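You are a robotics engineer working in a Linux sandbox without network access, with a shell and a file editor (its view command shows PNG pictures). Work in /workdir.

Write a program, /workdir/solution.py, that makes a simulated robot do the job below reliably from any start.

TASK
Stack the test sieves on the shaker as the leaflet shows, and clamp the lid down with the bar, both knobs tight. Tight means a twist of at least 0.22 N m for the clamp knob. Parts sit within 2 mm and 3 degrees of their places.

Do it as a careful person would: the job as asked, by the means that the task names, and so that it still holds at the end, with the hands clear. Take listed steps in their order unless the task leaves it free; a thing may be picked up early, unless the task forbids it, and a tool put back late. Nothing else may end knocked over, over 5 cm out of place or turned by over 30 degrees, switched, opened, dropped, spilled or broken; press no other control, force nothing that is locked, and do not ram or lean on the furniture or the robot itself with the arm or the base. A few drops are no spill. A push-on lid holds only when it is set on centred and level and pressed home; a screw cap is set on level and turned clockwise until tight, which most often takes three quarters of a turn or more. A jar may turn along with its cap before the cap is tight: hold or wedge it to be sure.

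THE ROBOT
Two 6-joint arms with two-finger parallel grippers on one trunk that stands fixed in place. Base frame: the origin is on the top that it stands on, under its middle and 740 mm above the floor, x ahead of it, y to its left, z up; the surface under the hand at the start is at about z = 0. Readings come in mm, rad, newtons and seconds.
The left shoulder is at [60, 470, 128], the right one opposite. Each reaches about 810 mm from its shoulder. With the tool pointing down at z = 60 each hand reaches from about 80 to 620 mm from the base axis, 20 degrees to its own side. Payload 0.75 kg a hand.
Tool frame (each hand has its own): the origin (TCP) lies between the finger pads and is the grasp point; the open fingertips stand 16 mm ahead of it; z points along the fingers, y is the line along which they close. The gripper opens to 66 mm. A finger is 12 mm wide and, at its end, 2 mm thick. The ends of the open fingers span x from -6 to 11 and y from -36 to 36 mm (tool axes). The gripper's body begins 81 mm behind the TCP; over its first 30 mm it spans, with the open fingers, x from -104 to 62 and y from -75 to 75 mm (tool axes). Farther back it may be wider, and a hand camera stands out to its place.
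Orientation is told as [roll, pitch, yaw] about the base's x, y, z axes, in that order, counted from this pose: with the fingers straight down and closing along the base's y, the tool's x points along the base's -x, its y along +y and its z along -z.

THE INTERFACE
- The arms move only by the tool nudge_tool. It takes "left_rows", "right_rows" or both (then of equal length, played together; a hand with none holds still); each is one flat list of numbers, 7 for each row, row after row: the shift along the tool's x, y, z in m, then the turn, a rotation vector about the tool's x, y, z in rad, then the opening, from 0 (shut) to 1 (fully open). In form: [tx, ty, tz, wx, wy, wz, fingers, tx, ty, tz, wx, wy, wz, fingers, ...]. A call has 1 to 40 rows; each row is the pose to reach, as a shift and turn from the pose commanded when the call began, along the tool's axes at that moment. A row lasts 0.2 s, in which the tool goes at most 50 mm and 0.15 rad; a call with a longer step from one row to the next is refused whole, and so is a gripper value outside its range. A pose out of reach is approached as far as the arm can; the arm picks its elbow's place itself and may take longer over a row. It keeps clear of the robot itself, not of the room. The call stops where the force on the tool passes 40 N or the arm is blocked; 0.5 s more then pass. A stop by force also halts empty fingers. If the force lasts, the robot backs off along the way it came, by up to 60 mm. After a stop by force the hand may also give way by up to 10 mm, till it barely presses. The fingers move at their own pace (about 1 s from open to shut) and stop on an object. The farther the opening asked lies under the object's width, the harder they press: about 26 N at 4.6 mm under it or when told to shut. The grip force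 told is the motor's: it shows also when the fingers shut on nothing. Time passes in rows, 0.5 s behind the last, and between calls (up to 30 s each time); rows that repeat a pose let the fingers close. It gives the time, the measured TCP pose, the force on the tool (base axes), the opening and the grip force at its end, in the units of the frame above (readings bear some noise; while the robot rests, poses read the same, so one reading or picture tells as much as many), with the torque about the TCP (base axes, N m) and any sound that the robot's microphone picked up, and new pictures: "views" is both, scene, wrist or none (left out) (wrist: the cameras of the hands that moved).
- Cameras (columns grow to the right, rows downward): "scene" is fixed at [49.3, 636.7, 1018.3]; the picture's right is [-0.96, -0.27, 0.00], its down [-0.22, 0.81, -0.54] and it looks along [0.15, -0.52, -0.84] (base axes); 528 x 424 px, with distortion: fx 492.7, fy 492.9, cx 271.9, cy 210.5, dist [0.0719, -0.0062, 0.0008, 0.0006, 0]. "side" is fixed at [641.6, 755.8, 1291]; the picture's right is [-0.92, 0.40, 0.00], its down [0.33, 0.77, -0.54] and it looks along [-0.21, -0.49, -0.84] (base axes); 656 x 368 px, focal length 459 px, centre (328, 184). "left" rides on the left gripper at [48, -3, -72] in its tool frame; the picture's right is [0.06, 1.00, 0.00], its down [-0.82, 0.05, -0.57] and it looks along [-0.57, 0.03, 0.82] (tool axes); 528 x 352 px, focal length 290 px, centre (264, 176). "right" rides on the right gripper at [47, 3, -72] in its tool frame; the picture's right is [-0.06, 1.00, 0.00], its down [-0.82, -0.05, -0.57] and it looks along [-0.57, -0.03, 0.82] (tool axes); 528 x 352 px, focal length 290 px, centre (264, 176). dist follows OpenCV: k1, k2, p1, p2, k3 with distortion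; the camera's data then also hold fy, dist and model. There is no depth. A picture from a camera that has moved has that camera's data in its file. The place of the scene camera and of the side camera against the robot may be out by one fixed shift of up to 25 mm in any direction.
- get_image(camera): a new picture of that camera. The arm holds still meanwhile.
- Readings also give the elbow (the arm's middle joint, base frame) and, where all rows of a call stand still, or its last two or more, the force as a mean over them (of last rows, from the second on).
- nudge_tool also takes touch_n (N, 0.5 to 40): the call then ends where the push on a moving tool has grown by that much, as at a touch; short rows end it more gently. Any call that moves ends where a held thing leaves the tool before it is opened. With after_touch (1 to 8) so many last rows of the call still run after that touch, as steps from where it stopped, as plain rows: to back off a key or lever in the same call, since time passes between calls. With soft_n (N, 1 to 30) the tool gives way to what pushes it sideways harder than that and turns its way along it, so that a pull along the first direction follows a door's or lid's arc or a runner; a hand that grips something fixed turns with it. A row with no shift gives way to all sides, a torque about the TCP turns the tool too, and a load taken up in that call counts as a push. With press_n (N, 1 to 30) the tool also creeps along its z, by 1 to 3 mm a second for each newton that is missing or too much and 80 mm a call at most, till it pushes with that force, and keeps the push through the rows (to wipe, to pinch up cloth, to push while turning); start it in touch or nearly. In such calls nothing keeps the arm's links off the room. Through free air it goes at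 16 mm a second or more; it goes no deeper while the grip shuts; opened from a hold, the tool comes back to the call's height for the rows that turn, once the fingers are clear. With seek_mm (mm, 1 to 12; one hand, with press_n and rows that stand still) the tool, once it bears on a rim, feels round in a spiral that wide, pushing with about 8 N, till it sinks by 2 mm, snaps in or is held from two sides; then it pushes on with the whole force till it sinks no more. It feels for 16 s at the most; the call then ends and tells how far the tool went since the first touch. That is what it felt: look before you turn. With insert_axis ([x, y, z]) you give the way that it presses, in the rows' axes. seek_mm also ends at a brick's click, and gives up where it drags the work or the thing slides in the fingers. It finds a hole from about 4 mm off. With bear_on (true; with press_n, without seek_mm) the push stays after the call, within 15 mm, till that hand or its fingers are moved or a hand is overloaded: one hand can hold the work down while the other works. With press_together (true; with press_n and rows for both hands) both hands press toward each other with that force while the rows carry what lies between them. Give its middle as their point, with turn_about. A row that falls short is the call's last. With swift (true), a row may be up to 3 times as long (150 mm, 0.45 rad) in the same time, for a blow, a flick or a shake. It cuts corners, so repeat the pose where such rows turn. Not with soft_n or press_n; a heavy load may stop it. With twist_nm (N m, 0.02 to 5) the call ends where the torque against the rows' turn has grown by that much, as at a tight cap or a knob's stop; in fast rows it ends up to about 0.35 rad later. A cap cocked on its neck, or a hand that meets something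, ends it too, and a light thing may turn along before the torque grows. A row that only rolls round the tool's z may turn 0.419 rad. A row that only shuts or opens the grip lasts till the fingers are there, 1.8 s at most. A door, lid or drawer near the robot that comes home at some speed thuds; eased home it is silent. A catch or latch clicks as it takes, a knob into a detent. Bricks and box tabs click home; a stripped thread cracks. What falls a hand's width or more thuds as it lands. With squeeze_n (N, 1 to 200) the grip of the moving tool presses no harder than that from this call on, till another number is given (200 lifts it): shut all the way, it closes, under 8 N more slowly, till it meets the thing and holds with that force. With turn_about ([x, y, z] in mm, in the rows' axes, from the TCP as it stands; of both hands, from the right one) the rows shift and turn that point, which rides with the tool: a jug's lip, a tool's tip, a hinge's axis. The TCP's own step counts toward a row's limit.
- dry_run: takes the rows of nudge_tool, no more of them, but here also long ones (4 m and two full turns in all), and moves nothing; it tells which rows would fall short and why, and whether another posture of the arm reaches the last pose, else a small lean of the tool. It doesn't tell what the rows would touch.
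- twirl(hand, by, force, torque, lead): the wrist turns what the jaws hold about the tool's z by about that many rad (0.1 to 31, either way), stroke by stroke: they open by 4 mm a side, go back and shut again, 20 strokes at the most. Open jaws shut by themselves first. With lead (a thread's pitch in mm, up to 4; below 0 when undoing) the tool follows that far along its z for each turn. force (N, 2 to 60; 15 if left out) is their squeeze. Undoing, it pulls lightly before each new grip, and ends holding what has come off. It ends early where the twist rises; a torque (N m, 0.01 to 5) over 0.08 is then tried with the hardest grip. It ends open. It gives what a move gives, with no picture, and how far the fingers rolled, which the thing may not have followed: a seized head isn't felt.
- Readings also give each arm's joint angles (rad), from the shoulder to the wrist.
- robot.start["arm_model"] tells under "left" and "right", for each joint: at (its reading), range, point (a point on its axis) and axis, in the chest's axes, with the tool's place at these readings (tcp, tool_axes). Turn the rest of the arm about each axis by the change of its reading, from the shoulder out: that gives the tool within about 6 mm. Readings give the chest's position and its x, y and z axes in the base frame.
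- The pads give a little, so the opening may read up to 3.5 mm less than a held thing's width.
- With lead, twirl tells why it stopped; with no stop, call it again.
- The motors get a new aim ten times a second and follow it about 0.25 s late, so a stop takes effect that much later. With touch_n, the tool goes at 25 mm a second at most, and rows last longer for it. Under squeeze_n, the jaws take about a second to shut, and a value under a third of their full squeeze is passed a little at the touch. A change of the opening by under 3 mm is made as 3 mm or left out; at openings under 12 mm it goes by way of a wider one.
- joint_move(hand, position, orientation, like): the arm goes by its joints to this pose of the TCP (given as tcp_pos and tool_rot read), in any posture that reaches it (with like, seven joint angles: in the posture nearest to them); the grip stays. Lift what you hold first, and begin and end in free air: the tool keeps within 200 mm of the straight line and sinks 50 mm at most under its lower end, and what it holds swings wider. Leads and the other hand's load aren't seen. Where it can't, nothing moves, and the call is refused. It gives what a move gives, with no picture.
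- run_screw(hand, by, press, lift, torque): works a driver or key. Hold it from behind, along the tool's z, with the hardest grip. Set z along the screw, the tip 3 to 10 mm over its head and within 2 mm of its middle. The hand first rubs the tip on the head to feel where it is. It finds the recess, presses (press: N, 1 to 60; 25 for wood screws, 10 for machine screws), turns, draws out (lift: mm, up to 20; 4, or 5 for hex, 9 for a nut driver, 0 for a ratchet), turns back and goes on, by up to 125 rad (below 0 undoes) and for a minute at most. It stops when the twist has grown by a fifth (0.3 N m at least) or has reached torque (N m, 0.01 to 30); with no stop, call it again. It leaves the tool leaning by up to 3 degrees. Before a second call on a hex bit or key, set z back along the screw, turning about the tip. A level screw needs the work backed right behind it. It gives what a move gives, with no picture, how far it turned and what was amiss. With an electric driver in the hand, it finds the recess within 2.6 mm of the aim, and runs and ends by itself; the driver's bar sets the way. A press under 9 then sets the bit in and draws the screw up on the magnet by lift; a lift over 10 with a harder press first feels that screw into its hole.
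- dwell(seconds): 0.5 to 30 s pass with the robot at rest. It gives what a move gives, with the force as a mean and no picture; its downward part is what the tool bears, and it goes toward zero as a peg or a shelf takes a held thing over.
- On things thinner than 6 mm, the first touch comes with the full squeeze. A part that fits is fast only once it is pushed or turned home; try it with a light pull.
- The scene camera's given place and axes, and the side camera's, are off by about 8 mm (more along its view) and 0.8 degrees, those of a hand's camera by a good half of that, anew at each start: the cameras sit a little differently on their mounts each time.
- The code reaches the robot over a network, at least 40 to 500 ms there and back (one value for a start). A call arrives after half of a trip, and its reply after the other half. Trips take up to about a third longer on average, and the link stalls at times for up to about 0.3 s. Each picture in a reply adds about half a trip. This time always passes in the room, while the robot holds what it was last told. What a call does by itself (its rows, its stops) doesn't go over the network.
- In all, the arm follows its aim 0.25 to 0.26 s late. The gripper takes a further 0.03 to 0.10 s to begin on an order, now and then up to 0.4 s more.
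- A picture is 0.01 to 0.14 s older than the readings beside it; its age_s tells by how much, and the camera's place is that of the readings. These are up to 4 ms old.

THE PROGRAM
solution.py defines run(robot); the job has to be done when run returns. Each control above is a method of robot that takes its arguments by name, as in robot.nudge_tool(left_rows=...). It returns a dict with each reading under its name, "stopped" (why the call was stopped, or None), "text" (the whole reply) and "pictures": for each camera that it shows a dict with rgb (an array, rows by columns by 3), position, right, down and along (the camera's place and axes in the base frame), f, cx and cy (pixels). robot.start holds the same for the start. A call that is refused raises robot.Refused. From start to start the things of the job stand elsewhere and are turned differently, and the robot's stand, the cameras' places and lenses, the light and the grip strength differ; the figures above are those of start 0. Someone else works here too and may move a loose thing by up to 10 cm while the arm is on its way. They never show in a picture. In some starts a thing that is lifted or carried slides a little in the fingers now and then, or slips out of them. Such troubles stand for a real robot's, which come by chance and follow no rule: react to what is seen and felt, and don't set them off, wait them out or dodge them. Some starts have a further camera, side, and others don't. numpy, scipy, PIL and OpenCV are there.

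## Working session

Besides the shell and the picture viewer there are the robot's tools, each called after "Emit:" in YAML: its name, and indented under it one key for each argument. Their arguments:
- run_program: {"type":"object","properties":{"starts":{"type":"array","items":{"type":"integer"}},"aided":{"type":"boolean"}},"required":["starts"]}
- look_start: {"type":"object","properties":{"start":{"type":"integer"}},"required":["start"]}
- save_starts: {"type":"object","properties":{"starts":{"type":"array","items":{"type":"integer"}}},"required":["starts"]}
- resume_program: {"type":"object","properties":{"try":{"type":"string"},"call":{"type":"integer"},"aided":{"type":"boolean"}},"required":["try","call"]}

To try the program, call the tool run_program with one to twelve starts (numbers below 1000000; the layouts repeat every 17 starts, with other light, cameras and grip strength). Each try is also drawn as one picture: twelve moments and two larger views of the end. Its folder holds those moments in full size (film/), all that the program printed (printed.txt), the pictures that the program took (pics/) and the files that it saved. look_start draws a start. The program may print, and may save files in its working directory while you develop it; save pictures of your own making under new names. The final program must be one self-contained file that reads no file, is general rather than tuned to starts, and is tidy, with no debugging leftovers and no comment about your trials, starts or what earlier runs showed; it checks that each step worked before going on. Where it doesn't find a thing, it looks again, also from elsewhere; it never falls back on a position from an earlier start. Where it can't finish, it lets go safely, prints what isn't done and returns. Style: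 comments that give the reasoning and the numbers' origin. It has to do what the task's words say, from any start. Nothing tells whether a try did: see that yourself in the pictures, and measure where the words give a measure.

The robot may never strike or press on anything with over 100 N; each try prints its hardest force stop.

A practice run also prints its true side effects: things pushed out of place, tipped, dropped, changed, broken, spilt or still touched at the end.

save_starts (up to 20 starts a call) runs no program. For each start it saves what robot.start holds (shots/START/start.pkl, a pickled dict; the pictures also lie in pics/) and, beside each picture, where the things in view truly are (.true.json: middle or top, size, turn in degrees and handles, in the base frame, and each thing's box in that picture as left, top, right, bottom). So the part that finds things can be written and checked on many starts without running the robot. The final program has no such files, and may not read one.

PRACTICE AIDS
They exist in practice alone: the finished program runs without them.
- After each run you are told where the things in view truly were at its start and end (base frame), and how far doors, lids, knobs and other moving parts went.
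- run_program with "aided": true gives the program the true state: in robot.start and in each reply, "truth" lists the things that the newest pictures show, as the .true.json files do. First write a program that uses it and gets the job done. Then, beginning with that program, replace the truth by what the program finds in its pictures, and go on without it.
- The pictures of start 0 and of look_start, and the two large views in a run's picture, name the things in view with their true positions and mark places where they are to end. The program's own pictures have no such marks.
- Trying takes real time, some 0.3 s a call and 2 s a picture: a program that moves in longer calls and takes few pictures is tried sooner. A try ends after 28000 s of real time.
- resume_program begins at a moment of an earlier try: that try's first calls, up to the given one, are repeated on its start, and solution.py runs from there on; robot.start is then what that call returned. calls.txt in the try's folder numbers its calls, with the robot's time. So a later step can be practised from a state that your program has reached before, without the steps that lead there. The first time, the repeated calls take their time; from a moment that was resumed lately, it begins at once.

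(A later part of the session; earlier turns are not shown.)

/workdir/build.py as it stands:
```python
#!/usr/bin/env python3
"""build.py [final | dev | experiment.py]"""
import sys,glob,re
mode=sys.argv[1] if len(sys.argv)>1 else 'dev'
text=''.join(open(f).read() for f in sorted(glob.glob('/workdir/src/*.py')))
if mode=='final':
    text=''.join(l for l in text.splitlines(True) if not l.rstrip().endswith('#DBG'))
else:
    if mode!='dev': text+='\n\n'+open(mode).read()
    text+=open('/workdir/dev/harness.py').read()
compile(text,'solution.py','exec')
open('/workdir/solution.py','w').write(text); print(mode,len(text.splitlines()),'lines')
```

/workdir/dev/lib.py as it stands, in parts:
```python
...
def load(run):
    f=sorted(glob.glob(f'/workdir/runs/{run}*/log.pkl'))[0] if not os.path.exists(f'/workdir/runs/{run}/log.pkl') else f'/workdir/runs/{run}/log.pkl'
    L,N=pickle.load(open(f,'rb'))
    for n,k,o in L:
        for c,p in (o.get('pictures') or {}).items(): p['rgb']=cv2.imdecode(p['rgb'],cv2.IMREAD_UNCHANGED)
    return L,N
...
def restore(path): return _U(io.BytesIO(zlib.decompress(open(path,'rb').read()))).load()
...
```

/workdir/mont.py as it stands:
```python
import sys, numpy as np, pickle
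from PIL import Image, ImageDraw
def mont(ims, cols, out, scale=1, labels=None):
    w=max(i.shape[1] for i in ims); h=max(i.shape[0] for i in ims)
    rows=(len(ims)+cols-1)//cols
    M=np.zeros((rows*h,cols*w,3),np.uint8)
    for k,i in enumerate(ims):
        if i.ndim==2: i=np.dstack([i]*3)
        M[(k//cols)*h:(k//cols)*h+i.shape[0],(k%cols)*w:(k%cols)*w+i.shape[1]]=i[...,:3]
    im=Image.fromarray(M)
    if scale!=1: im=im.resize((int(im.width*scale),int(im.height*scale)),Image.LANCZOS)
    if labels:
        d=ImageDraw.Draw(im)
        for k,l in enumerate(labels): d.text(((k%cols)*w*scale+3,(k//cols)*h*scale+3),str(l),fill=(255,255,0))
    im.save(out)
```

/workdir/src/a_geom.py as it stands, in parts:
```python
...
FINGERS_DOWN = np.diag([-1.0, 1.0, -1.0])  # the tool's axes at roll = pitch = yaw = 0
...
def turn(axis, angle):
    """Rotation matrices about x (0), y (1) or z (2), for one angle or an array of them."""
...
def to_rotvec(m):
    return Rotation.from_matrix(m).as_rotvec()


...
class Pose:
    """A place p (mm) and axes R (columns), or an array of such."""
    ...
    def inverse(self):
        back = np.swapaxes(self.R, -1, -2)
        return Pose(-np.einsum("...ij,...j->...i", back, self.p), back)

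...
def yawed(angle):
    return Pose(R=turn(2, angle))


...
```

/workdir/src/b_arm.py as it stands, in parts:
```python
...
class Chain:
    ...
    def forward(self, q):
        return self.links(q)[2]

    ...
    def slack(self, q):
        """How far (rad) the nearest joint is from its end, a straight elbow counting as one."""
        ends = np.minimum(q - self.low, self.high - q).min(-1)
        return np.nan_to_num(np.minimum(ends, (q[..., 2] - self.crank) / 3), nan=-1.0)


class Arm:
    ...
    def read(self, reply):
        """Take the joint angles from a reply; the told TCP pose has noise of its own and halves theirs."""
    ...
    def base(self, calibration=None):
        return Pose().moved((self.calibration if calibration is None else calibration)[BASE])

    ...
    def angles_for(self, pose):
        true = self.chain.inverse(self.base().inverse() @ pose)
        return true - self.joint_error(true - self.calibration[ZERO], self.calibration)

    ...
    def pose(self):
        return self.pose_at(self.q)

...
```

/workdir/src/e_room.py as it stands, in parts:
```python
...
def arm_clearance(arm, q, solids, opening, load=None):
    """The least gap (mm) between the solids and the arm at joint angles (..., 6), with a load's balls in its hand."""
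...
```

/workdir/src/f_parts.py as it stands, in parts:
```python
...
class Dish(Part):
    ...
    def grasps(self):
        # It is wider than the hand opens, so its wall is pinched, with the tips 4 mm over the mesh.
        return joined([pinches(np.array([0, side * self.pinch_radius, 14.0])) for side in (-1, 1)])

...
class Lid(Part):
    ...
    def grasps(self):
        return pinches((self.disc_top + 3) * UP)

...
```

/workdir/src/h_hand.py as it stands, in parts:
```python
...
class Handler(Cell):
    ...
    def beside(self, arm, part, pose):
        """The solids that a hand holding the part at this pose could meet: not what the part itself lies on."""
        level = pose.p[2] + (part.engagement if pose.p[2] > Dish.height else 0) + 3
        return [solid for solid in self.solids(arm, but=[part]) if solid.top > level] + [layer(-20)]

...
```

```bash
cd /workdir; cat src/c_view.py; cat src/d_shaker.py
```

```text
# ---------------------------------------------------------------- pictures

# What an edge is known by: any step; a darker inside; a darker or less green one, which no
# shadow has; or the inside's paint.
ANY, DARK, BLACK, COLOUR = range(4)
BENCH_GREEN = np.array([135.0, 150.0, 132.0])  # the bench's colour where the shaker's plate looks grey
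# Corners of one finger in tool axes, y counted from its pad outward; carved from pictures by the other hand.
FINGER_HULL = np.array([[x, y, z] for z, ends, thick in ((16, (-3.5, 8), (0, 2)), (-25, (-15, 17), (1.5, 17)),
                                                    (-50, (-25, 25), (4, 25))) for x in ends for y in thick])


def sample(image, uv):
    """Bilinear values of an image at pixel places (rows, columns, 2)."""
    uv = uv.astype(np.float32)
    return cv2.remap(image, uv[..., 0], uv[..., 1], cv2.INTER_LINEAR, borderMode=cv2.BORDER_REPLICATE)


def disc(size):
    return cv2.getStructuringElement(cv2.MORPH_ELLIPSE, (size, size))


def ramp(value, zero, one):
    return np.clip((value - zero) / (one - zero), 0, 1)


class Tones:
    """How much (0 to 1) each pixel of a colour-balanced picture looks like bare bench, black, or metal and paper."""

    def __init__(self, image):
        self.chroma = self.chroma_of(image)
        self.saturation, value = np.abs(self.chroma), image.mean(2) / BENCH_GREEN.mean()
        self.dark = ramp(value, 0.62, 0.42) * ramp(self.saturation, 0.45, 0.3)
        # Grey lies 0.13 from the bench's faint green, which takes a little smoothing to tell from grain.
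        smooth = cv2.GaussianBlur(image, (0, 0), 1.0)
        off_green = np.abs(self.chroma_of(smooth) - self.chroma_of(BENCH_GREEN))
        # However deep a shadow, the bench in it keeps 13 % more green than blue; the black parts have less than blue.
        self.green = ramp((smooth[..., 1] + 5) / (smooth[..., 2] + 5), 0.96, 1.1)
        # Black plastic that mirrors a lamp turns grey, up to two thirds as light as the bench.
        self.black = np.maximum(self.dark, ramp(value, 0.85, 0.68) * ramp(self.saturation, 0.2, 0.1) * (1 - self.green))
        self.bare = ramp(off_green, 0.1, 0.06) * ramp(value, 0.4, 0.55) * ramp(value, 1.45, 1.3)
        self.pale = (1 - self.bare) * ramp(value, 0.48, 0.68) * ramp(self.saturation, 0.35, 0.25)

    @staticmethod
    def chroma_of(rgb):
        """Hue as the angle and saturation as the size of a complex number; the 15 calms black pixels."""
        r, g, b = np.moveaxis(rgb, -1, 0)
        return (r - g + 0.577j * (r + g - 2 * b)) / ((r + g + b) / 3 + 15)

    def hued(self, hue, saturation):
        """How much each pixel looks like paint of this hue (degrees) and saturation, even if blurred or shaded."""
        off = np.abs(np.angle(self.chroma * np.exp(-1j * np.radians(hue)), deg=True))
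        # Strong paints keep their hue within 3 degrees; weak ones are pulled about by what they blur into.
        slack = 9 / saturation ** 1.5
        strong = ramp(self.saturation, 0.38 * saturation, 0.7 * saturation)
        return (ramp(off, 1.3 * slack, 0.7 * slack) * strong).astype(np.float32)


class View:
    """A picture from a hand's camera, placed by that arm's present calibration."""

    def __init__(self, arm, picture):
        self.arm, self.q, self.width = arm, arm.q.copy(), arm.width
        self.image = cv2.GaussianBlur(np.asarray(picture["rgb"], np.float32), (0, 0), 0.7)
        self.f = picture["f"]
        self.centre = np.array([picture["cx"], picture["cy"]]) - 0.5  # pixel centres lie on whole numbers
        self.free, self.overheads = self.beside_fingers(), {}

    @property
    def camera(self):
        return self.arm.pose_at(self.q) @ self.arm.camera_in_hand()

    def pixels(self, points, camera=None):
        camera = camera or self.camera
        local = (points - camera.p) @ camera.R
        return np.where(local[..., 2:] > 5, local[..., :2] / np.maximum(local[..., 2:], 5) * self.f + self.centre, -1e4)

    def rays(self, uv):
        return unit(np.concatenate([(uv - self.centre) / self.f, np.ones(uv.shape[:-1] + (1,))], -1) @ self.camera.R.T)

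    def on_plane(self, uv, height):
        eye, rays = self.camera.p, self.rays(uv)
        return eye + rays * ((height - eye[2]) / np.minimum(rays[..., 2], -1e-3))[..., None]

    def beside_fingers(self):
        """1 where the picture shows the room and not the fingers."""
        free = np.ones(self.image.shape[:2], np.uint8)
        free[[0, 1, -2, -1]] = free[:, [0, 1, -2, -1]] = 0
        for side in (-1, 1):
            corners = self.pixels((FINGER_HULL + [0, self.width / 2, 0]) * [1, side, 1], self.arm.camera_in_hand())
            cv2.fillConvexPoly(free, cv2.convexHull(np.int32(corners[corners[:, 0] > -1e4])), 0)
        # Until the camera's seat is calibrated, the outline may be some 4 mm off.
        return cv2.erode(free, np.ones((9, 9) if len(self.arm.sightings) > 3 else (25, 25), np.uint8))

    @cached_property
    def tones(self):
        return Tones(self.image * (BENCH_GREEN / self.arm.bench_colour).astype(np.float32))

    def overhead(self, level):
        if level not in self.overheads:
            self.overheads[level] = Overhead(self, level)
        return self.overheads[level]

    def sees(self, uv):
        at = np.clip(np.rint(uv).astype(int), 0, np.array(self.free.shape[::-1]) - 1)
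        return self.free[at[..., 1], at[..., 0]] > 0

    def mean_at(self, tone, points, unseen=0.0):
        """The mean of a tone over those of the points that the picture shows, if it shows a third of them."""
        uv = self.pixels(points)
        seen = self.sees(uv)
        return float(sample(tone, uv[None])[0, seen].mean()) if seen.mean() > 0.33 else unseen

    def edges_near(self, uv, normals, cues, reach, likeness):
        """Along each normal, the offset (pixels) and strength of the best edge of the wanted sort."""
        offsets = np.arange(-reach - 2, reach + 2.01, 0.5)
        line = uv[:, None] + offsets[:, None] * normals[:, None]
        across = (normals[:, ::-1] * [-1, 1])[:, None]
        profile = sum(sample(self.image, line + k * across) for k in (-1, 0, 1)) / 3
        step = profile[:, 4:-2] - profile[:, 2:-4]
        strength = np.linalg.norm(step, axis=2)
        darker = (cues == DARK) | (cues == BLACK)
        strength[darker] = step[darker].sum(2) / np.sqrt(3)
        black = cues == BLACK
        if black.any():
            green, at, out = sample(self.tones.green, line[black]), line[black, 3:-3], normals[black, None]
            strength[black] *= 1 - 0.95 * sample(self.tones.green, at - 3 * out)
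            # Against a deep shadow, only the colour changes.
            strength[black] += 12 * (green[:, 6:] - green[:, :-6]).clip(0) * sample(self.tones.dark, at + 1.5 * out)
        if likeness is not None:
            like = sample(likeness, line)
            strength[cues == COLOUR] *= np.clip(1.5 * (like[:, :-6] - like[:, 6:]), 0, 1)[cues == COLOUR]
        offsets = offsets[3:-3]
        mid = strength[:, 1:-1]
        peaks = mid * (mid >= strength[:, :-2]) * (mid >= strength[:, 2:])
        # The root keeps a strong edge farther off from outbidding a fair one close by.
        best = (np.sqrt(np.maximum(peaks, 0)) * np.exp(-0.5 * (offsets[1:-1] / reach) ** 2)).argmax(1)
        rows = np.arange(len(uv))
        a, b, c = (strength[rows, best + k] for k in range(3))
        vertex = np.clip(0.25 * (a - c) / np.minimum(a - 2 * b + c, -1e-6), -0.25, 0.25)  # of a parabola through them
        return offsets[best + 1] + vertex, peaks[rows, best]


class Edges:
    """Points on a thing's edges in its own frame: place, direction, the way out of the thing, and cue."""

    def __init__(self, *runs):
        runs = [run for run in runs if len(run[0])]
        self.points, self.along, self.out = (
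            np.vstack([np.broadcast_to(np.asarray(run[k], float), run[0].shape) for run in runs]) for k in range(3))
        self.cues = np.concatenate([np.full(len(run[0]), run[3]) for run in runs])
        self.first_run = len(runs[0][0])


class Fit:
    """A shape's pose as found in a picture, and how well the picture bears it out."""

    def __init__(self, pose, information, matched, visible, total, score):
        self.pose, self.information, self.matched, self.score = pose, information, matched, score
        self.share, self.in_view = matched / max(visible, 1), visible / total


def best_of(fits):
    return max(fits, key=lambda fit: fit.score)


def fit_shape(view, shape, guess, spread, reaches=(6, 4, 3, 2), likeness=None, start=None):
    """Move a shape from its guessed pose until its edges lie on the picture's.

    shape(eye) gives the Edges seen from a place in the shape's frame; spread is the guess's
    uncertainty (3 shifts, 3 turns, or a covariance); each pass looks for edges within the next of reaches (pixels).
    """
    camera, pose = view.camera, start or guess
    prior = np.linalg.inv(np.diag(np.square(spread)) if np.ndim(spread) == 1 else spread)
    for reach in reaches:
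        edges = shape(pose.inverse()(camera.p[None])[0])
        points = pose(edges.points)
        uv = view.pixels(points, camera)
        normals = unit(view.pixels(points + 0.1 * edges.along @ pose.R.T, camera) - uv)[:, ::-1] * [1, -1]
        outward = view.pixels(points + 0.1 * edges.out @ pose.R.T, camera) - uv
        normals *= np.where((normals * outward).sum(1) < 0, -1, 1)[:, None]
        seen = view.sees(uv)
        if seen.sum() < 8:
            return Fit(guess, np.zeros((6, 6)), 0, 0, 1, 0.0)
        uv, normals, own = uv[seen], normals[seen], edges.points[seen]
        offset, strength = view.edges_near(uv, normals, edges.cues[seen], reach, likeness)
        found = uv + offset[:, None] * normals
        trust = np.clip((strength - 2.5) / 6, 0, 1)  # steps under 2.5 grey levels are the camera's grain
        for _ in range(4):
            points = pose(own)
            local = (points - camera.p) @ camera.R
            miss = ((local[:, :2] / local[:, 2:] * view.f + view.centre - found) * normals).sum(1)
            slope = np.c_[normals, -(normals * local[:, :2]).sum(1) / local[:, 2]] * view.f / local[:, 2:] @ camera.R.T
            jacobian = np.c_[slope, np.cross(points - pose.p, slope)]
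            # Cauchy weights.  Neighbouring points err alike, so each counts as 1 px, not its true 0.3.
            weight = trust / (1 + (miss / (0.25 * reach)) ** 2)
            information = jacobian.T @ (jacobian * weight[:, None])
            pose = pose.moved(-np.linalg.solve(information + prior,
                                               jacobian.T @ (weight * miss) + prior @ pose.minus(guess)))
    score = (trust * np.exp(-0.5 * (miss / 0.6) ** 2)).sum()
    return Fit(pose, information, int(((np.abs(miss) < 1) & (trust > 0.3)).sum()), len(miss), len(seen), score)


def circle(radius, height, count=72, centre=(0, 0)):
    """Points, tangents and outward directions round a level circle."""
    angle = np.linspace(0, 2 * np.pi, count, endpoint=False) + 0.02
    out = np.c_[np.cos(angle), np.sin(angle), np.zeros(count)]
    return out * radius + [*centre, height], np.cross(UP, out), out


def drum_outline(eye, radius, low, high, cue, count=72, centre=(0, 0)):
    """The outline of an upright drum: its foot where the wall faces the eye, its top elsewhere."""
    points, along, out = circle(radius, high, count, centre)
    points[out @ (eye - [*centre, 0]) > radius, 2] = low
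    return points, along, out, cue


def bore_outline(eye, radius, low, high, cue, count=72):
    """The outline of the floor seen down an upright bore."""
    points, along, out = circle(radius, high, count)
    points[out @ eye < radius, 2] = low
    # Keep what is seen through both ends of the bore.
    keep = np.ones(count, bool)
    for height in (low, high):
        through = eye + (points - eye) * ((height - eye[2]) / (points[:, 2] - eye[2]))[:, None]
        keep &= np.hypot(through[:, 0], through[:, 1]) < radius + 0.05
    return points[keep], along[keep], -out[keep], cue


# ---------------------------------------------------------------- the shaker
# Its sizes (mm) are from a fit to hand-camera pictures from all sides.  Its frame, in which
# all the work is planned, lies on the bench under the ring's middle, y along the posts.

PLATE_Z, PLATE_HALF = 42.0, (55.0, 94.0)
RING_OUTER, RING_INNER, RING_TOP = 44.5, 37.2, 48.3
POST_Y, POST_RADIUS, POST_SHOULDER = 78.0, 6.9, 208.0
STUD_RADIUS, STUD_TOP = 3.8, 228.0
BODY_HALF = (72.0, 112.0)


def shaker_edges(eye, posts=True, tips=False):
    """The empty shaker's edges that no post hides from the eye."""
    runs = [drum_outline(eye, RING_OUTER, PLATE_Z, RING_TOP, DARK, 60),
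            bore_outline(eye, RING_INNER, PLATE_Z, RING_TOP, DARK, 60)]
    span = np.linspace(-0.92, 0.92, 18)[:, None]
    for side in (-1, 1):
        for axis in (0, 1):
            out, along = side * np.eye(3)[axis], np.eye(3)[1 - axis]
            points = out * PLATE_HALF[axis] + span * along * PLATE_HALF[1 - axis] + PLATE_Z * UP
            # Where the plate's flank shows, it is darker than the top and has a second edge at its foot.
            flank = out @ eye > PLATE_HALF[axis]
            runs.append((points, along, -out, DARK) if flank else (points, along, out, ANY))
        foot = np.array([0, side * POST_Y, 0])
        if tips:
            runs.append((*circle(STUD_RADIUS, STUD_TOP, 24, foot[:2]), ANY))
        toward = (eye - foot) * [1, 1, 0]
        distance = np.linalg.norm(toward)
        if not posts or distance < 20:
            continue
        toward /= distance
        across = np.cross(UP, toward)
        for radius, heights in ((POST_RADIUS, np.linspace(PLATE_Z + 20, POST_SHOULDER - 5, 20)),
                                (STUD_RADIUS, np.linspace(POST_SHOULDER + 8, STUD_TOP - 3, 3))):
            for edge in (-1, 1):
                out = toward * radius / distance + edge * across * np.sqrt(1 - (radius / distance) ** 2)
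                runs.append((foot + radius * out + heights[:, None] * UP, UP, out, ANY))
    edges = Edges(*runs)
    hidden = np.any([behind_column(eye, edges.points, (0, y), POST_RADIUS + 1.5, STUD_TOP + 3)
                     for y in (-POST_Y, POST_Y)], 0)
    return Edges(*((edges.points[keep], edges.along[keep], edges.out[keep], cue)
                   for cue in (ANY, DARK) for keep in [~hidden & (edges.cues == cue)]))


def behind_column(eye, points, centre, radius, top):
    """Which of the points an upright column hides from the eye; points on the column itself are left out."""
    start, ray = points[:, :2] - centre, eye - points
    a, b = (ray[:, :2] ** 2).sum(1) + 1e-9, (ray[:, :2] * start).sum(1)
    c = (start ** 2).sum(1) - radius ** 2
    entry = (-b - np.sqrt(np.maximum(b * b - a * c, 0))) / a
    return (b * b > a * c) & (entry > 0) & (entry < 1) & (points[:, 2] + entry * ray[:, 2] < top)


def ring_candidates(view, middle, half, count):
    """Pixels where a black ring may lie on a bright plate, within half (mm) of middle; the best first."""
    cell = 2.0
    grid = flat_grid(middle, half, cell, RING_TOP - 2)
    uv = view.pixels(grid)
    seen = view.sees(uv).astype(np.float32)
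    brightest = sample(view.image.max(2), uv)
    darkest = sample(view.image.min(2), uv)
    # Before calibration the ring's image may be 4 mm out of round, so take the darkest within that.
    ring = disc_mean(cv2.erode(brightest, np.ones((5, 5), np.uint8)), seen, 39 / cell, 43 / cell)
    plate = np.minimum(disc_mean(darkest, seen, 0, 28 / cell), disc_mean(darkest, seen, 50 / cell, 54 / cell))
    score = np.nan_to_num((plate - ring) / (plate + 20), nan=-1)
    return [uv[at] for at in peaks_of(score, 0.25, 30 / cell)[:count]]


def flat_grid(middle, half, cell, height):
    """Points of a level square grid, indexed [x, y]."""
    steps = np.arange(-half, half + 1e-6, cell)
    x, y = np.meshgrid(middle[0] + steps, middle[1] + steps, indexing="ij")
    return np.dstack([x, y, np.full(x.shape, height)])


def masked_mean(image, seen, kernel, least=0.7):
    """The mean of an image under a kernel, over what is seen; NaN where too little is."""
    kernel = kernel.astype(np.float32) / kernel.sum()
    cover = cv2.filter2D(seen, -1, kernel, borderType=cv2.BORDER_CONSTANT)
    total = cv2.filter2D(image * seen, -1, kernel, borderType=cv2.BORDER_CONSTANT)
    return np.where(cover > least, total / np.maximum(cover, 1e-3), np.nan)


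def disc_mean(image, seen, inner, outer, least=0.7):
    steps = np.arange(-int(outer), int(outer) + 1)
    radius = np.hypot(*np.meshgrid(steps, steps))
    return masked_mean(image, seen, (radius >= inner) & (radius <= outer), least)


def peaks_of(score, least, apart):
    """Indices of a map's highest places that score at least least and lie apart; the best first."""
    score, found = score.copy(), []
    rows, columns = np.indices(score.shape)
    while score.max() >= least:
        at = np.unravel_index(score.argmax(), score.shape)
        found.append(at)
        score[np.hypot(rows - at[0], columns - at[1]) < apart] = -np.inf
    return found


def find_shaker(view, half, yaws):
    """The shaker's pose in a picture whose camera may be placed some degrees wrong, or None."""
    eye, best = view.camera.p, None
    spread = [40, 40, 15, 0.08, 0.08, 0.15]
    for uv in ring_candidates(view, (0, 0), half, 3):
        ring = view.on_plane(uv, RING_TOP - 2)
        # The ring fixes the place; the plate then gives the yaw, and the posts the lean.
        flat = best_of(fit_shape(view, lambda e: shaker_edges(e, posts=False), Pose(ring * [1, 1, 0], turn(2, yaw)),
                                 spread, (9, 7, 5, 3, 2)) for yaw in yaws)
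        if flat.share < 0.5:
            continue
        pivot = flat.pose(np.array([[0, 0, PLATE_Z]]))[0]
        sideways = unit(np.cross(UP, pivot - eye))
        for lean in np.radians([[0, 0], [2, 0], [-2, 0], [0, 2], [0, -2]]):
            R = from_rotvec(lean[0] * sideways + lean[1] * np.cross(sideways, UP)) @ flat.pose.R
            start = Pose(pivot - PLATE_Z * R[:, 2], R)
            fit = fit_shape(view, shaker_edges, flat.pose, spread, (5, 4, 3, 2, 2), start=start)
            if best is None or fit.score > best.score:
                best = fit
    return best if best and best.share > 0.65 and best.matched > 120 else None


class Sighting:
    """The shaker's pose relative to a hand's camera in one picture, with its weight."""

    def __init__(self, view, fit):
        self.view = view
        self.take(fit)

    def take(self, fit):
        camera = self.view.camera
        self.in_camera = camera.inverse() @ fit.pose
        # Held against close-ups, fits from this far off come out 0.3 % too near.
        self.in_camera = self.in_camera.shifted(0.003 * self.in_camera.p)
        # The readings' own noise (0.2 mm, 0.7 mrad at the camera) adds to the fit's.
        lever = np.eye(6)
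        lever[:3, 3:] = np.cross(fit.pose.p - camera.p, np.eye(3))
        noise = lever @ np.diag([0.2] * 3 + [0.0007] * 3) ** 2 @ lever.T
        vague = np.diag([1e-4] * 3 + [1.0] * 3)
        covariance = np.linalg.inv(fit.information + vague) + noise
        # Kept in the shaker's own axes, so that it outlasts changes of the calibration.
        axes = np.kron(np.eye(2), fit.pose.R)
        self.whiten = np.linalg.inv(np.linalg.cholesky(axes.T @ covariance @ axes))


def recalibrate(arm, passes=1):
    """Fit the arm's calibration so that all its sightings put the shaker at the origin.

    Between passes each picture is fitted anew from where the others place it, which gets it off wrong edges.
    """
    q = np.array([s.view.q for s in arm.sightings])
    centre = np.zeros(21)
    centre[BASE] = arm.calibration[BASE] * [1, 1, 0, 0, 0, 1]
    for index in range(passes):
        if index:
            for s in arm.sightings:
                s.take(fit_shape(s.view, shaker_edges, Pose(), [5, 5, 5, 0.02, 0.02, 0.02], (3, 2, 1.5)))
        seen = Pose([s.in_camera.p for s in arm.sightings], [s.in_camera.R for s in arm.sightings])
        whiten = np.array([s.whiten for s in arm.sightings])

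        def misfit(calibration):
            shaker = arm.pose_at(q, calibration) @ arm.camera_in_hand(calibration) @ seen
            each = np.einsum("nij,nj->ni", whiten, shaker.minus(Pose()))
            # A picture that disagrees with the rest by over 4 sigma counts for less and less.
            size = (each ** 2).sum(1, keepdims=True) / 16 + 1e-9
            return np.r_[(each * np.sqrt(np.log1p(size) / size)).ravel(), (calibration - centre) / CALIBRATION_SPREAD]

        scale = np.minimum(CALIBRATION_SPREAD, 10)
        arm.calibration = least_squares(misfit, arm.calibration, x_scale=scale, max_nfev=40).x
```

View /workdir/runs/045_start76/film.png

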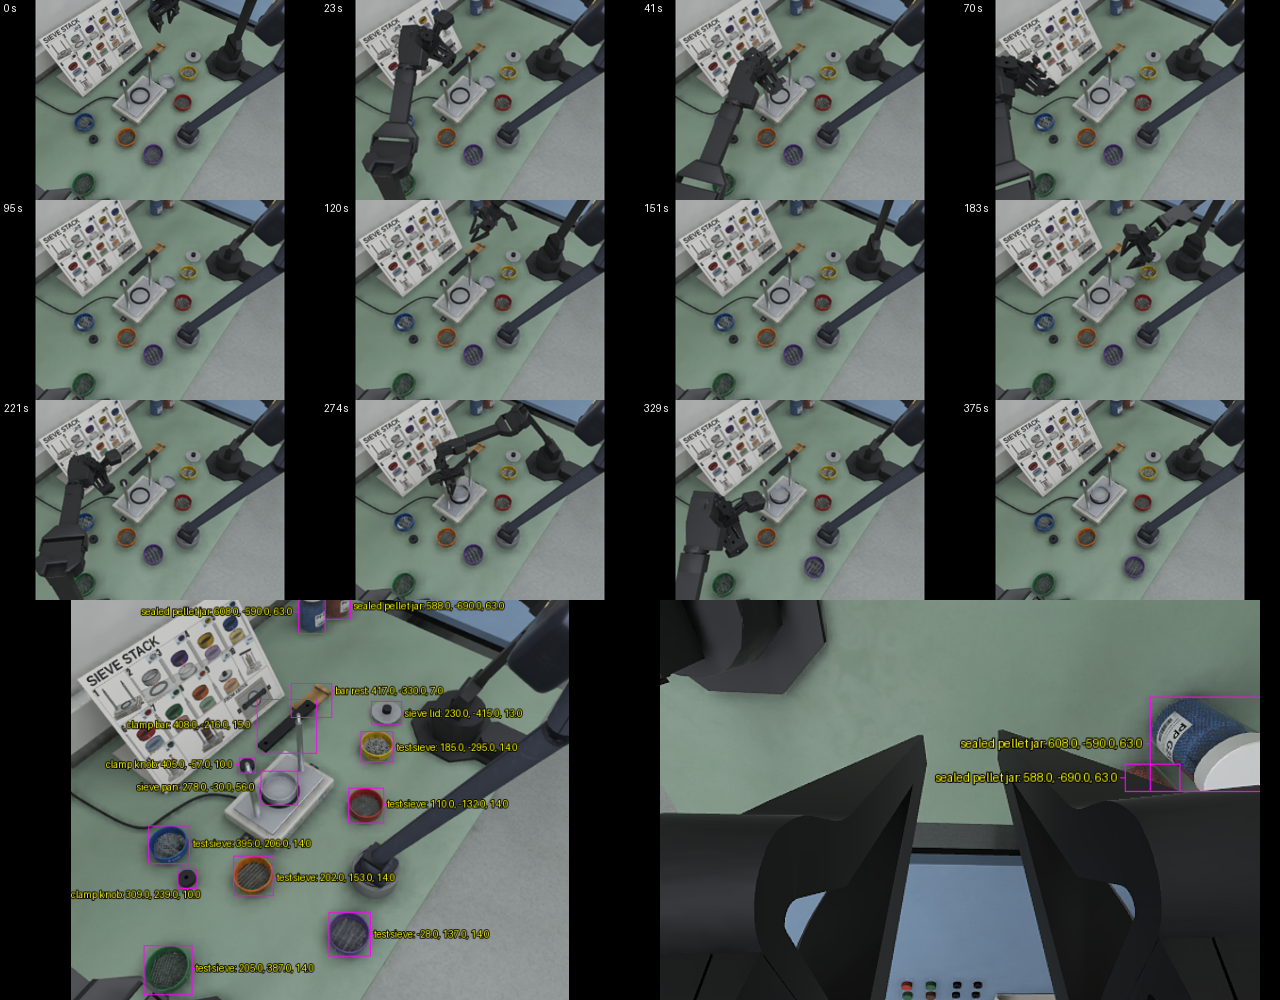

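```bash
cd /workdir; cat > tmp/r1.py <<'E'
exec(open('/workdir/dev/lib.py').read())
c=restore('runs/045_start76/ckpt_128.z')
p=c.dishes[1]; p.pose=p.last_seen
print(p.pose.p, c.arms[0].base().inverse()(p.pose.p[None]))
for a in c.arms:
    print(a.name,a.chain.shoulder,a.chain.low,a.chain.high,a.chain.upper,a.chain.fore,a.chain.hand)
    g=p.grasps()
    hands=p.pose@yawed(p.turns[:,None])@g
    q=a.angles_for(hands)
    print('waist',np.nanmin(q[...,0]),np.nanmax(q[...,0]))
    sl=a.chain.slack(q); room=arm_clearance(a,q,c.beside(a,p,p.pose),p.opening)
    print(sl.max(), room.max(), room[sl>0].max() if (sl>0).any() else None)
L,N=load('045_start76')
print(L[0][2]['arm_model'])
E
python tmp/r1.py
```

```text
[-306.74  167.03   -1.78] [[-37.46 135.32  -2.29]]
left [ 60.  469.8 128.1] [-3.05 -1.82  0.03 -3.05 -1.83 -3.05] [1.33 1.22 2.58 3.05 2.2  3.05] 305.9089080102114 299.9745822565639 199.80585577004496
waist 1.5259409586231316 2.185683455288329
-0.19594095862313154 33.20024108886719 None
right [  60.  -470.2  128.1] [-3.05 -1.82  0.03 -3.05 -1.83 -3.05] [1.33 1.22 2.58 3.05 2.2  3.05] 305.85823513516846 299.9909331963218 199.7105405330425
waist 1.5085858062276327 1.88112804222269
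-0.17858580622763265 228.59536743164062 None
{'left': {'at': [-0.00244, -0.3365, 0.0, 1.58476, 0.00175, 1.90119, -0.00436], 'range': [[-3.05433, 3.05433], [-1.81514, 1.22173], [0.0, 0.0], [0.03491, 3.10669], [-3.05433, 3.05433], [-1.8326, 2.19911], [-3.05433, 3.05433]], 'point': [[60.0, 470.0, -48.0], [60.0, 470.0, 0.0], [60.0, 470.0, 0.0], [17.2, 469.9, 302.9], [206.9, 470.4, 366.3], [301.7, 470.6, 398.0], [300.9, 470.4, 293.2]], 'axis': [[0.0, 0.0, -1.0], [-0.0024, 1.0, 0.0], [0.0, 0.0, 0.0], [-0.0024, 1.0, 0.0], [-0.9484, -0.0023, -0.3169], [-0.0019, 1.0, -0.0016], [0.0079, 0.0016, 1.0]], 'slides': [False, False, False, False, False, False, False], 'tcp': [300.2, 470.3, 198.2], 'tool_axes': [[-1.0, 0.0017, 0.0071], [0.0017, 1.0, -0.0016], [-0.0071, -0.0016, -1.0]]}, 'right': {'at': [0.85486, -0.02496, 0.0, 1.28683, 0.0007, 1.89037, 0.85312], 'range': [[-3.05433, 3.05433], [-1.81514, 1.22173], [0.0, 0.0], [0.03491, 3.10669], [-3.05433, 3.05433], [-1.8326, 2.19911], [-3.05433, 3.05433]], 'point': [[60.0, -470.0, -48.0], [60.0, -470.0, 0.0], [60.0, -470.0, 0.0], [94.1, -430.7, 301.4], [219.2, -287.0, 362.2], [281.7, -215.1, 392.6], [280.9, -215.9, 287.9]], 'axis': [[0.0, 0.0, 1.0], [-0.7545, 0.6563, 0.0], [0.0, 0.0, 0.0], [-0.7545, 0.6563, 0.0], [0.6252, 0.7188, 0.304], [-0.7546, 0.6561, 0.0007], [-0.0075, -0.0075, -0.9999]], 'slides': [False, False, False, False, False, False, False], 'tcp': [280.3, -216.6, 192.9], 'tool_axes': [[-1.0, -0.0012, 0.0067], [-0.0013, 1.0, -0.0075], [-0.0067, -0.0075, -0.9999]]}}
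```

```bash
cd /workdir; ls dev tmp | head -150; grep -l dry_run dev/*.py; cat dev/e14.py; tail -5 runs/045_start76/calls.txt
```

```text
dev:
ba0.py
ba1.py
ba2.py
cal0.py
cal1.py
cal2.py
cal3.py
cal4.py
cal5.py
collect.py
collect_far.py
dims.py
dr.py
dr2.py
e1.py
e10.py
e11.py
e12.py
e13.py
e14.py
e2.py
e3.py
e4.py
e5.py
e6.py
e7.py
e8.py
e9.py
e_common.py
ef.py
fr0.py
fr1.py
fr2.py
harness.py
kin.py
lg.sh
lib.py
ov.py
say.sh
sh0.py
shk.py
sub.py
t_det.py
t_det2.py
t_far.py
t_far2.py
t_plan.py
t_shk.py
x0.py
x2.py
x3.py
x4.py

tmp:
a.png
b.png
b1.py
b2.py
b3.py
ba1.pkl
cal_005_start0.pkl
cal_005_start14.pkl
close
det
det.pkl
ed.py
far
m1.py
p0.txt
p1.txt
p2.py
q1.py
q10.pkl
q10.py
q11.py
q12.pkl
q12.py
q13.py
q2.py
q3.py
q4.py
q5.py
q6.pkl
q6.py
q7.py
q8.py
q9.py
r1.py
r2.py
r3.py
r4.py
r5.py
r6.py
r7.py
r8.py
s0.pkl
s1.pkl
src_027
src_032
src_037
sum.py
sum.sh
t.py
t1.py
t11.py
t11b.py
t3.py
t4.py
t_bar.py
t_map.py
t_not.py
t_route.py
v1.py
v2.py
v3.py
v4.py
v5.py
v6.py
x.pkl
dev/x4.py

def resumed(robot):
    import glob
    best = None
    for f in CANDS:
        j = restore('/workdir/runs/%s/ckpt_%d.z' % f)
        d = sum(np.abs(np.array(robot.start[a.name + '_joint angles'])[JOINTS] - a.q).sum() for a in j.arms)
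        if best is None or d < best[0]: best = d, j, f
    job = best[1]; JOB.append(job); say(best[0], best[2])
    for a in job.arms: a.read(robot.start)
    checkpoint(job, 'begin')
    return job
CANDS = [('037_start62', 331), ('037_start61', 381), ('037_start61', 463), ('037_start57', 297), ('035_start51', 287), ('035_start52', 276)]
def run(robot):
    job = resumed(robot)
    job.persist(job.cover, 'cover')
125 360.6 s nudge_tool
126 360.7 s get_image
127 367.1 s nudge_tool
128 367.3 s get_image
129 375.3 s nudge_tool
```

```bash
cd /workdir; cat dev/x4.py; grep -rh "out of reach\|fall short\|keeps clear\|its own" runs/*/say.txt runs/*/printed.txt 2>/dev/null | cut -c1-330 | sort | uniq -c | sort -rn | head -30
```

```text
def run(robot):
    x=X(robot); rng=np.random.default_rng(0); out=[]
    try:
        x.go('left',[300,470,326],P()); x.go('right',[300,-470,326],P())
        n=0
        while n<700:
            h='right' if n%2 else 'left'; s=SG[h]
            p=np.array([rng.uniform(20,330),s*rng.uniform(-400,120),rng.uniform(20,300)])
            az=np.arctan2(p[1]+470*s,p[0]-60)
            R=Rz(az)@Ry(-np.radians(rng.choice([0,0,15,30])))@Rz(rng.uniform(-2.5,2.5))@R0
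            q=ik(h,p,R)
            if q is None or (q<LO+.05).any() or (q>HI-.05).any(): continue
            n+=1
            p0,Rc=x.cmd[h]; q0=ik(h,p0,Rc); rows=[]
            for t in (.25,.5,.75,1):
                pp,RR=fk(h,q0+t*(q-q0)); rows+=list(Rc.T@(pp-p0)/1000)+list(rv(Rc.T@RR))+[1]
            try: o=robot.dry_run(**{h+'_rows':[float(v) for v in rows]})
            except robot.Refused as e: o={'text':'REF '+str(e)}
            out.append((h,q0,q,o))
    finally:
        pickle.dump(out,open('log.pkl','wb'))
      1 s right t 53.4 cmd [ 154.963 -154.766  170.687] err [32.437 18.866 54.413] rot [-8.591  5.408  4.389] F [3.4, 11.6, 4.7] w 66.1 0.1 None [('right hand out of reach, approached as far as the arm can', "row 3 (row 3: the arm would meet the robot's body; short by 9.0 mm and 0.017 rad)")]
      1 s right t 176.6 cmd [196.226  29.12  281.427] err [  4.774 -10.72   11.273] rot [-0.204 -0.233  5.013] F [-4.1, -21.2, -11.0] w 66.1 0.0 None [('right hand out of reach, approached as far as the arm can', "row 11 (row 11: the arm would meet the robot's body; short by 8.0 mm and 0.087 rad)")]
      1 s right t 160.6 cmd [196.226  29.12  281.427] err [ 5.274 -8.32  10.573] rot [ 0.068 -0.059  5.042] F [-4.7, -20.9, -13.2] w 66.0 0.1 None [('right hand out of reach, approached as far as the arm can', "row 11 (row 11: the arm would meet the robot's body; short by 8.0 mm and 0.087 rad)")]
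      1 s right t 131.0 cmd [194.406 -36.966 291.298] err [ 7.094 -1.334 -6.198] rot [-1.083  1.267  1.101] F [3.2, 8.0, 2.2] w 66.1 0.1 None [('right hand out of reach, approached as far as the arm can', "row 1 (row 1: the arm would meet the robot's body; short by 10.0 mm and 0.035 rad)")]
      1 s right t 129.0 cmd [194.406 -36.966 291.298] err [ 7.394 -1.134 -6.498] rot [-1.083  1.267  1.101] F [2.7, 8.6, 1.8] w 66.1 0.1 None [('right hand out of reach, approached as far as the arm can', "row 1 (row 1: the arm would meet the robot's body; short by 10.0 mm and 0.035 rad)")]
      1 s right t 127.1 cmd [194.406 -36.966 291.298] err [ 7.494 -1.034 -6.798] rot [-1.138  1.236  1.602] F [3.2, 9.1, 3.8] w 66.1 0.1 None [('right hand out of reach, approached as far as the arm can', "row 1 (row 1: the arm would meet the robot's body; short by 10.0 mm and 0.035 rad)")]
      1 s right t 125.1 cmd [194.406 -36.966 291.298] err [ 7.794 -1.034 -6.898] rot [-1.268  1.362  1.588] F [5.1, 18.7, 10.1] w 66.1 0.1 None [('right hand out of reach, approached as far as the arm can', "row 4 (row 4: the arm would meet the robot's body; short by 8.0 mm and 0.035 rad)")]
      1 s right t 119.1 cmd [194.406 -36.966 291.298] err [ 6.494 -2.034 -3.998] rot [-1.029  1.166  1.101] F [3.4, 11.7, 6.3] w 66.0 0.0 None [('right hand out of reach, approached as far as the arm can', "row 1 (row 1: the arm would meet the robot's body; short by 8.0 mm and 0.035 rad)")]
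      1 s right t 117.6 cmd [194.406 -36.966 291.298] err [ 6.594 -1.934 -3.998] rot [-1.029  1.166  1.101] F [4.0, 12.6, 7.1] w 66.0 0.0 None [('right hand out of reach, approached as far as the arm can', "row 1 (row 1: the arm would meet the robot's body; short by 8.0 mm and 0.035 rad)")]
      1 s right t 116.0 cmd [194.406 -36.966 291.298] err [ 6.994 -2.434 -4.098] rot [-1.212  1.262  1.473] F [2.6, 5.8, 2.4] w 66.0 0.1 None [('right hand out of reach, approached as far as the arm can', "row 1 (row 1: the arm would meet the robot's body; short by 8.0 mm and 0.035 rad)")]
      1 s right t 114.5 cmd [194.406 -36.966 291.298] err [ 7.494 -2.534 -4.298] rot [-1.322  1.463  1.588] F [2.0, 7.0, 4.4] w 66.0 0.1 None [('right hand out of reach, approached as far as the arm can', "row 4 (row 4: the arm would meet the robot's body; short by 8.0 mm and 0.035 rad)")]
      1 blue left t 39.6 cmd [424.774 407.892  34.142] err [-22.674   9.808  10.758] rot [  1.81    1.333 -31.876] F [-1.3, 5.2, 4.2] w 65.9 0.1 None [('left hand out of reach, approached as far as the arm can', "row 13 (row 13: the arm can't take that pose from this posture; short by 6.0 mm and 0.105 rad)")]
      1 [489]    !! nudge_tool None [('left hand out of reach, approached as far as the arm can', 'row 1 (row 1: the arm is stretched; short by 22.0 mm and 0.035 rad)')]
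      1 [206]    !! nudge_tool None [('right hand out of reach, approached as far as the arm can', "row 1 (row 1: the arm would meet the robot's body; short by 46.0 mm and 0.035 rad)")]
      1 [205]    !! nudge_tool None [('right hand out of reach, approached as far as the arm can', "row 1 (row 1: the arm would meet the robot's body; short by 45.0 mm and 0.035 rad)")]
      1 [204]    !! nudge_tool None [('right hand out of reach, approached as far as the arm can', "row 1 (row 1: the arm would meet the robot's body; short by 26.0 mm and 0.017 rad)")]
      1 [203]    !! nudge_tool None [('right hand out of reach, approached as far as the arm can', "row 1 (row 1: the arm would meet the robot's body; short by 33.0 mm and 0.017 rad)")]
      1 [202]    !! nudge_tool None [('right hand out of reach, approached as far as the arm can', "row 1 (row 1: the arm would meet the robot's body; short by 39.0 mm and 0.017 rad)")]
      1 [201]    !! nudge_tool None [('right hand out of reach, approached as far as the arm can', "row 2 (row 2: the arm would meet the robot's body; short by 14.0 mm and 0.0 rad)")]
      1  right t 130.1 cmd [194.406 -36.966 291.298] err [ 7.294 -1.134 -6.398] rot [  2.889   3.146 -15.517] F [3.5, 7.4, 1.9] w 66.1 0.1 None [('right hand out of reach, approached as far as the arm can', "row 1 (row 1: the arm would meet the robot's body; short by 3.0 mm and 0.087 rad)")]
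      1  right t 128.1 cmd [194.406 -36.966 291.298] err [ 7.394 -1.134 -6.698] rot [-5.043 -0.632 17.72 ] F [2.7, 8.4, 2.6] w 66.1 0.1 None [('right hand out of reach, approached as far as the arm can', "row 1 (row 1: the arm would meet the robot's body; short by 3.0 mm and 0.105 rad)")]
      1  right t 126.2 cmd [194.406 -36.966 311.298] err [  7.594  -1.034 -26.898] rot [-1.235  1.184  1.573] F [2.8, 9.8, 3.2] w 66.1 0.1 None [('right hand out of reach, approached as far as the arm can', "row 1 (row 1: the arm would meet the robot's body; short by 27.0 mm and 0.035 rad)")]
      1  right t 118.3 cmd [194.406 -36.966 291.298] err [ 6.494 -2.034 -3.998] rot [  2.957   3.053 -15.513] F [3.3, 12.8, 7.3] w 66.0 0.0 None [('right hand out of reach, approached as far as the arm can', "row 1 (row 1: the arm would meet the robot's body; short by 2.0 mm and 0.087 rad)")]
      1  right t 116.8 cmd [194.406 -36.966 291.298] err [ 6.694 -1.934 -3.998] rot [-5.004 -0.74  17.715] F [4.2, 14.1, 8.0] w 66.0 0.1 None [('right hand out of reach, approached as far as the arm can', "row 1 (row 1: the arm would meet the robot's body; short by 3.0 mm and 0.105 rad)")]
      1  right t 115.3 cmd [194.406 -36.966 311.298] err [  7.094  -2.434 -24.198] rot [-1.31   1.21   1.444] F [1.9, 6.4, 1.7] w 66.0 0.0 None [('right hand out of reach, approached as far as the arm can', "row 1 (row 1: the arm would meet the robot's body; short by 24.0 mm and 0.035 rad)")]
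```

```bash
cd /workdir; cat > dev/e15.py <<'E'
def run(robot):
    job = restore('/workdir/runs/045_start76/ckpt_128.z'); JOB.append(job)
    for a in job.arms: a.read(robot.start)
    rng = np.random.default_rng(1); out = []
    n = 0
    while n < 160:
        arm = job.arms[n % 2]; ch = arm.chain
        out_r = rng.uniform(200, 520); z = rng.choice([15, 80, 200, 300])
        way = ch.sign * 0.9
        p = ch.shoulder * [1, 1, 0] + [out_r * np.cos(way), out_r * np.sin(way), z]
        R = turn(2, way + rng.uniform(-np.pi, np.pi)) @ turn(1, np.radians(rng.choice([0, 10, 20, 30, -10, -20, -30]))) @ FINGERS_DOWN
        q = ch.inverse(Pose(p, R))
        if not ch.slack(q) > 0.05: continue
        n += 1
        path = [arm.q + t * (q - arm.q) for t in (.25, .5, .75, 1)]
        ws = np.arange(1.0, 2.6, 0.05)
        path += [np.r_[w, q[1:]] for w in ws]
        poses = ch.forward(arm.q).inverse() @ ch.forward(np.array(path))
        rows = np.c_[poses.p / 1000, to_rotvec(poses.R), np.ones(len(path))]
        try: o = robot.dry_run(**{arm.name + '_rows': rows.ravel().tolist()})
        except robot.Refused as e: o = {'text': 'REF ' + str(e)}
        out.append((arm.name, q, out_r, z, o['text']))
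    pickle.dump(out, open('dry.pkl', 'wb'))
E
./build.py dev/e15.py
```

```text
dev/e15.py 2254 lines
```

Emit:
resume_program:
  try: "045_start76"
  call: 129

```text
start 76: the program ran to its end; ended at 398 s after 160 calls; force stops 0; side effects: none; picture: runs/046_start76/film.png
truly, at the start (base frame, mm): sieve pan middle [234.0, -182.0, 14.0], turned -1.0 degrees; test sieve middle [68.0, 146.0, 14.0], turned -173.0 degrees; test sieve middle [185.0, -295.0, 14.0], turned -156.0 degrees; test sieve middle [395.0, 206.0, 14.0], turned 3.0 degrees; test sieve middle [110.0, -132.0, 14.0], turned -85.0 degrees; test sieve middle [205.0, 387.0, 14.0], turned -62.0 degrees; test sieve middle [202.0, 153.0, 14.0], turned -4.0 degrees; sieve lid middle [230.0, -415.0, 13.0], turned -10.0 degrees; clamp bar middle [408.0, -216.0, 15.0], turned -95.0 degrees; clamp knob middle [405.0, -57.0, 10.0], turned 40.0 degrees; clamp knob middle [309.0, 239.0, 10.0], turned 85.0 degrees; bar rest middle [417.0, -330.0, 7.0], turned -93.0 degrees; leaflet middle [592.0, -99.0, 133.0], turned -93.0 degrees
truly, at the end (base frame, mm): sieve pan middle [278.0, -30.0, 56.0], turned 141.0 degrees; test sieve middle [-28.0, 137.0, 14.0], turned -170.0 degrees; test sieve middle [185.0, -295.0, 14.0], turned -156.0 degrees; test sieve middle [395.0, 206.0, 14.0], turned 3.0 degrees; test sieve middle [110.0, -132.0, 14.0], turned -85.0 degrees; test sieve middle [205.0, 387.0, 14.0], turned -62.0 degrees; test sieve middle [202.0, 153.0, 14.0], turned -4.0 degrees; sieve lid middle [230.0, -415.0, 13.0], turned -10.0 degrees; clamp bar middle [408.0, -216.0, 15.0], turned -95.0 degrees; clamp knob middle [405.0, -57.0, 10.0], turned 40.0 degrees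; clamp knob middle [309.0, 239.0, 10.0], turned 85.0 degrees; bar rest middle [417.0, -330.0, 7.0], turned -93.0 degrees; sealed pellet jar middle [608.0, -590.0, 63.0], turned -85.0 degrees; sealed pellet jar middle [588.0, -690.0, 63.0], turned -84.0 degrees
```

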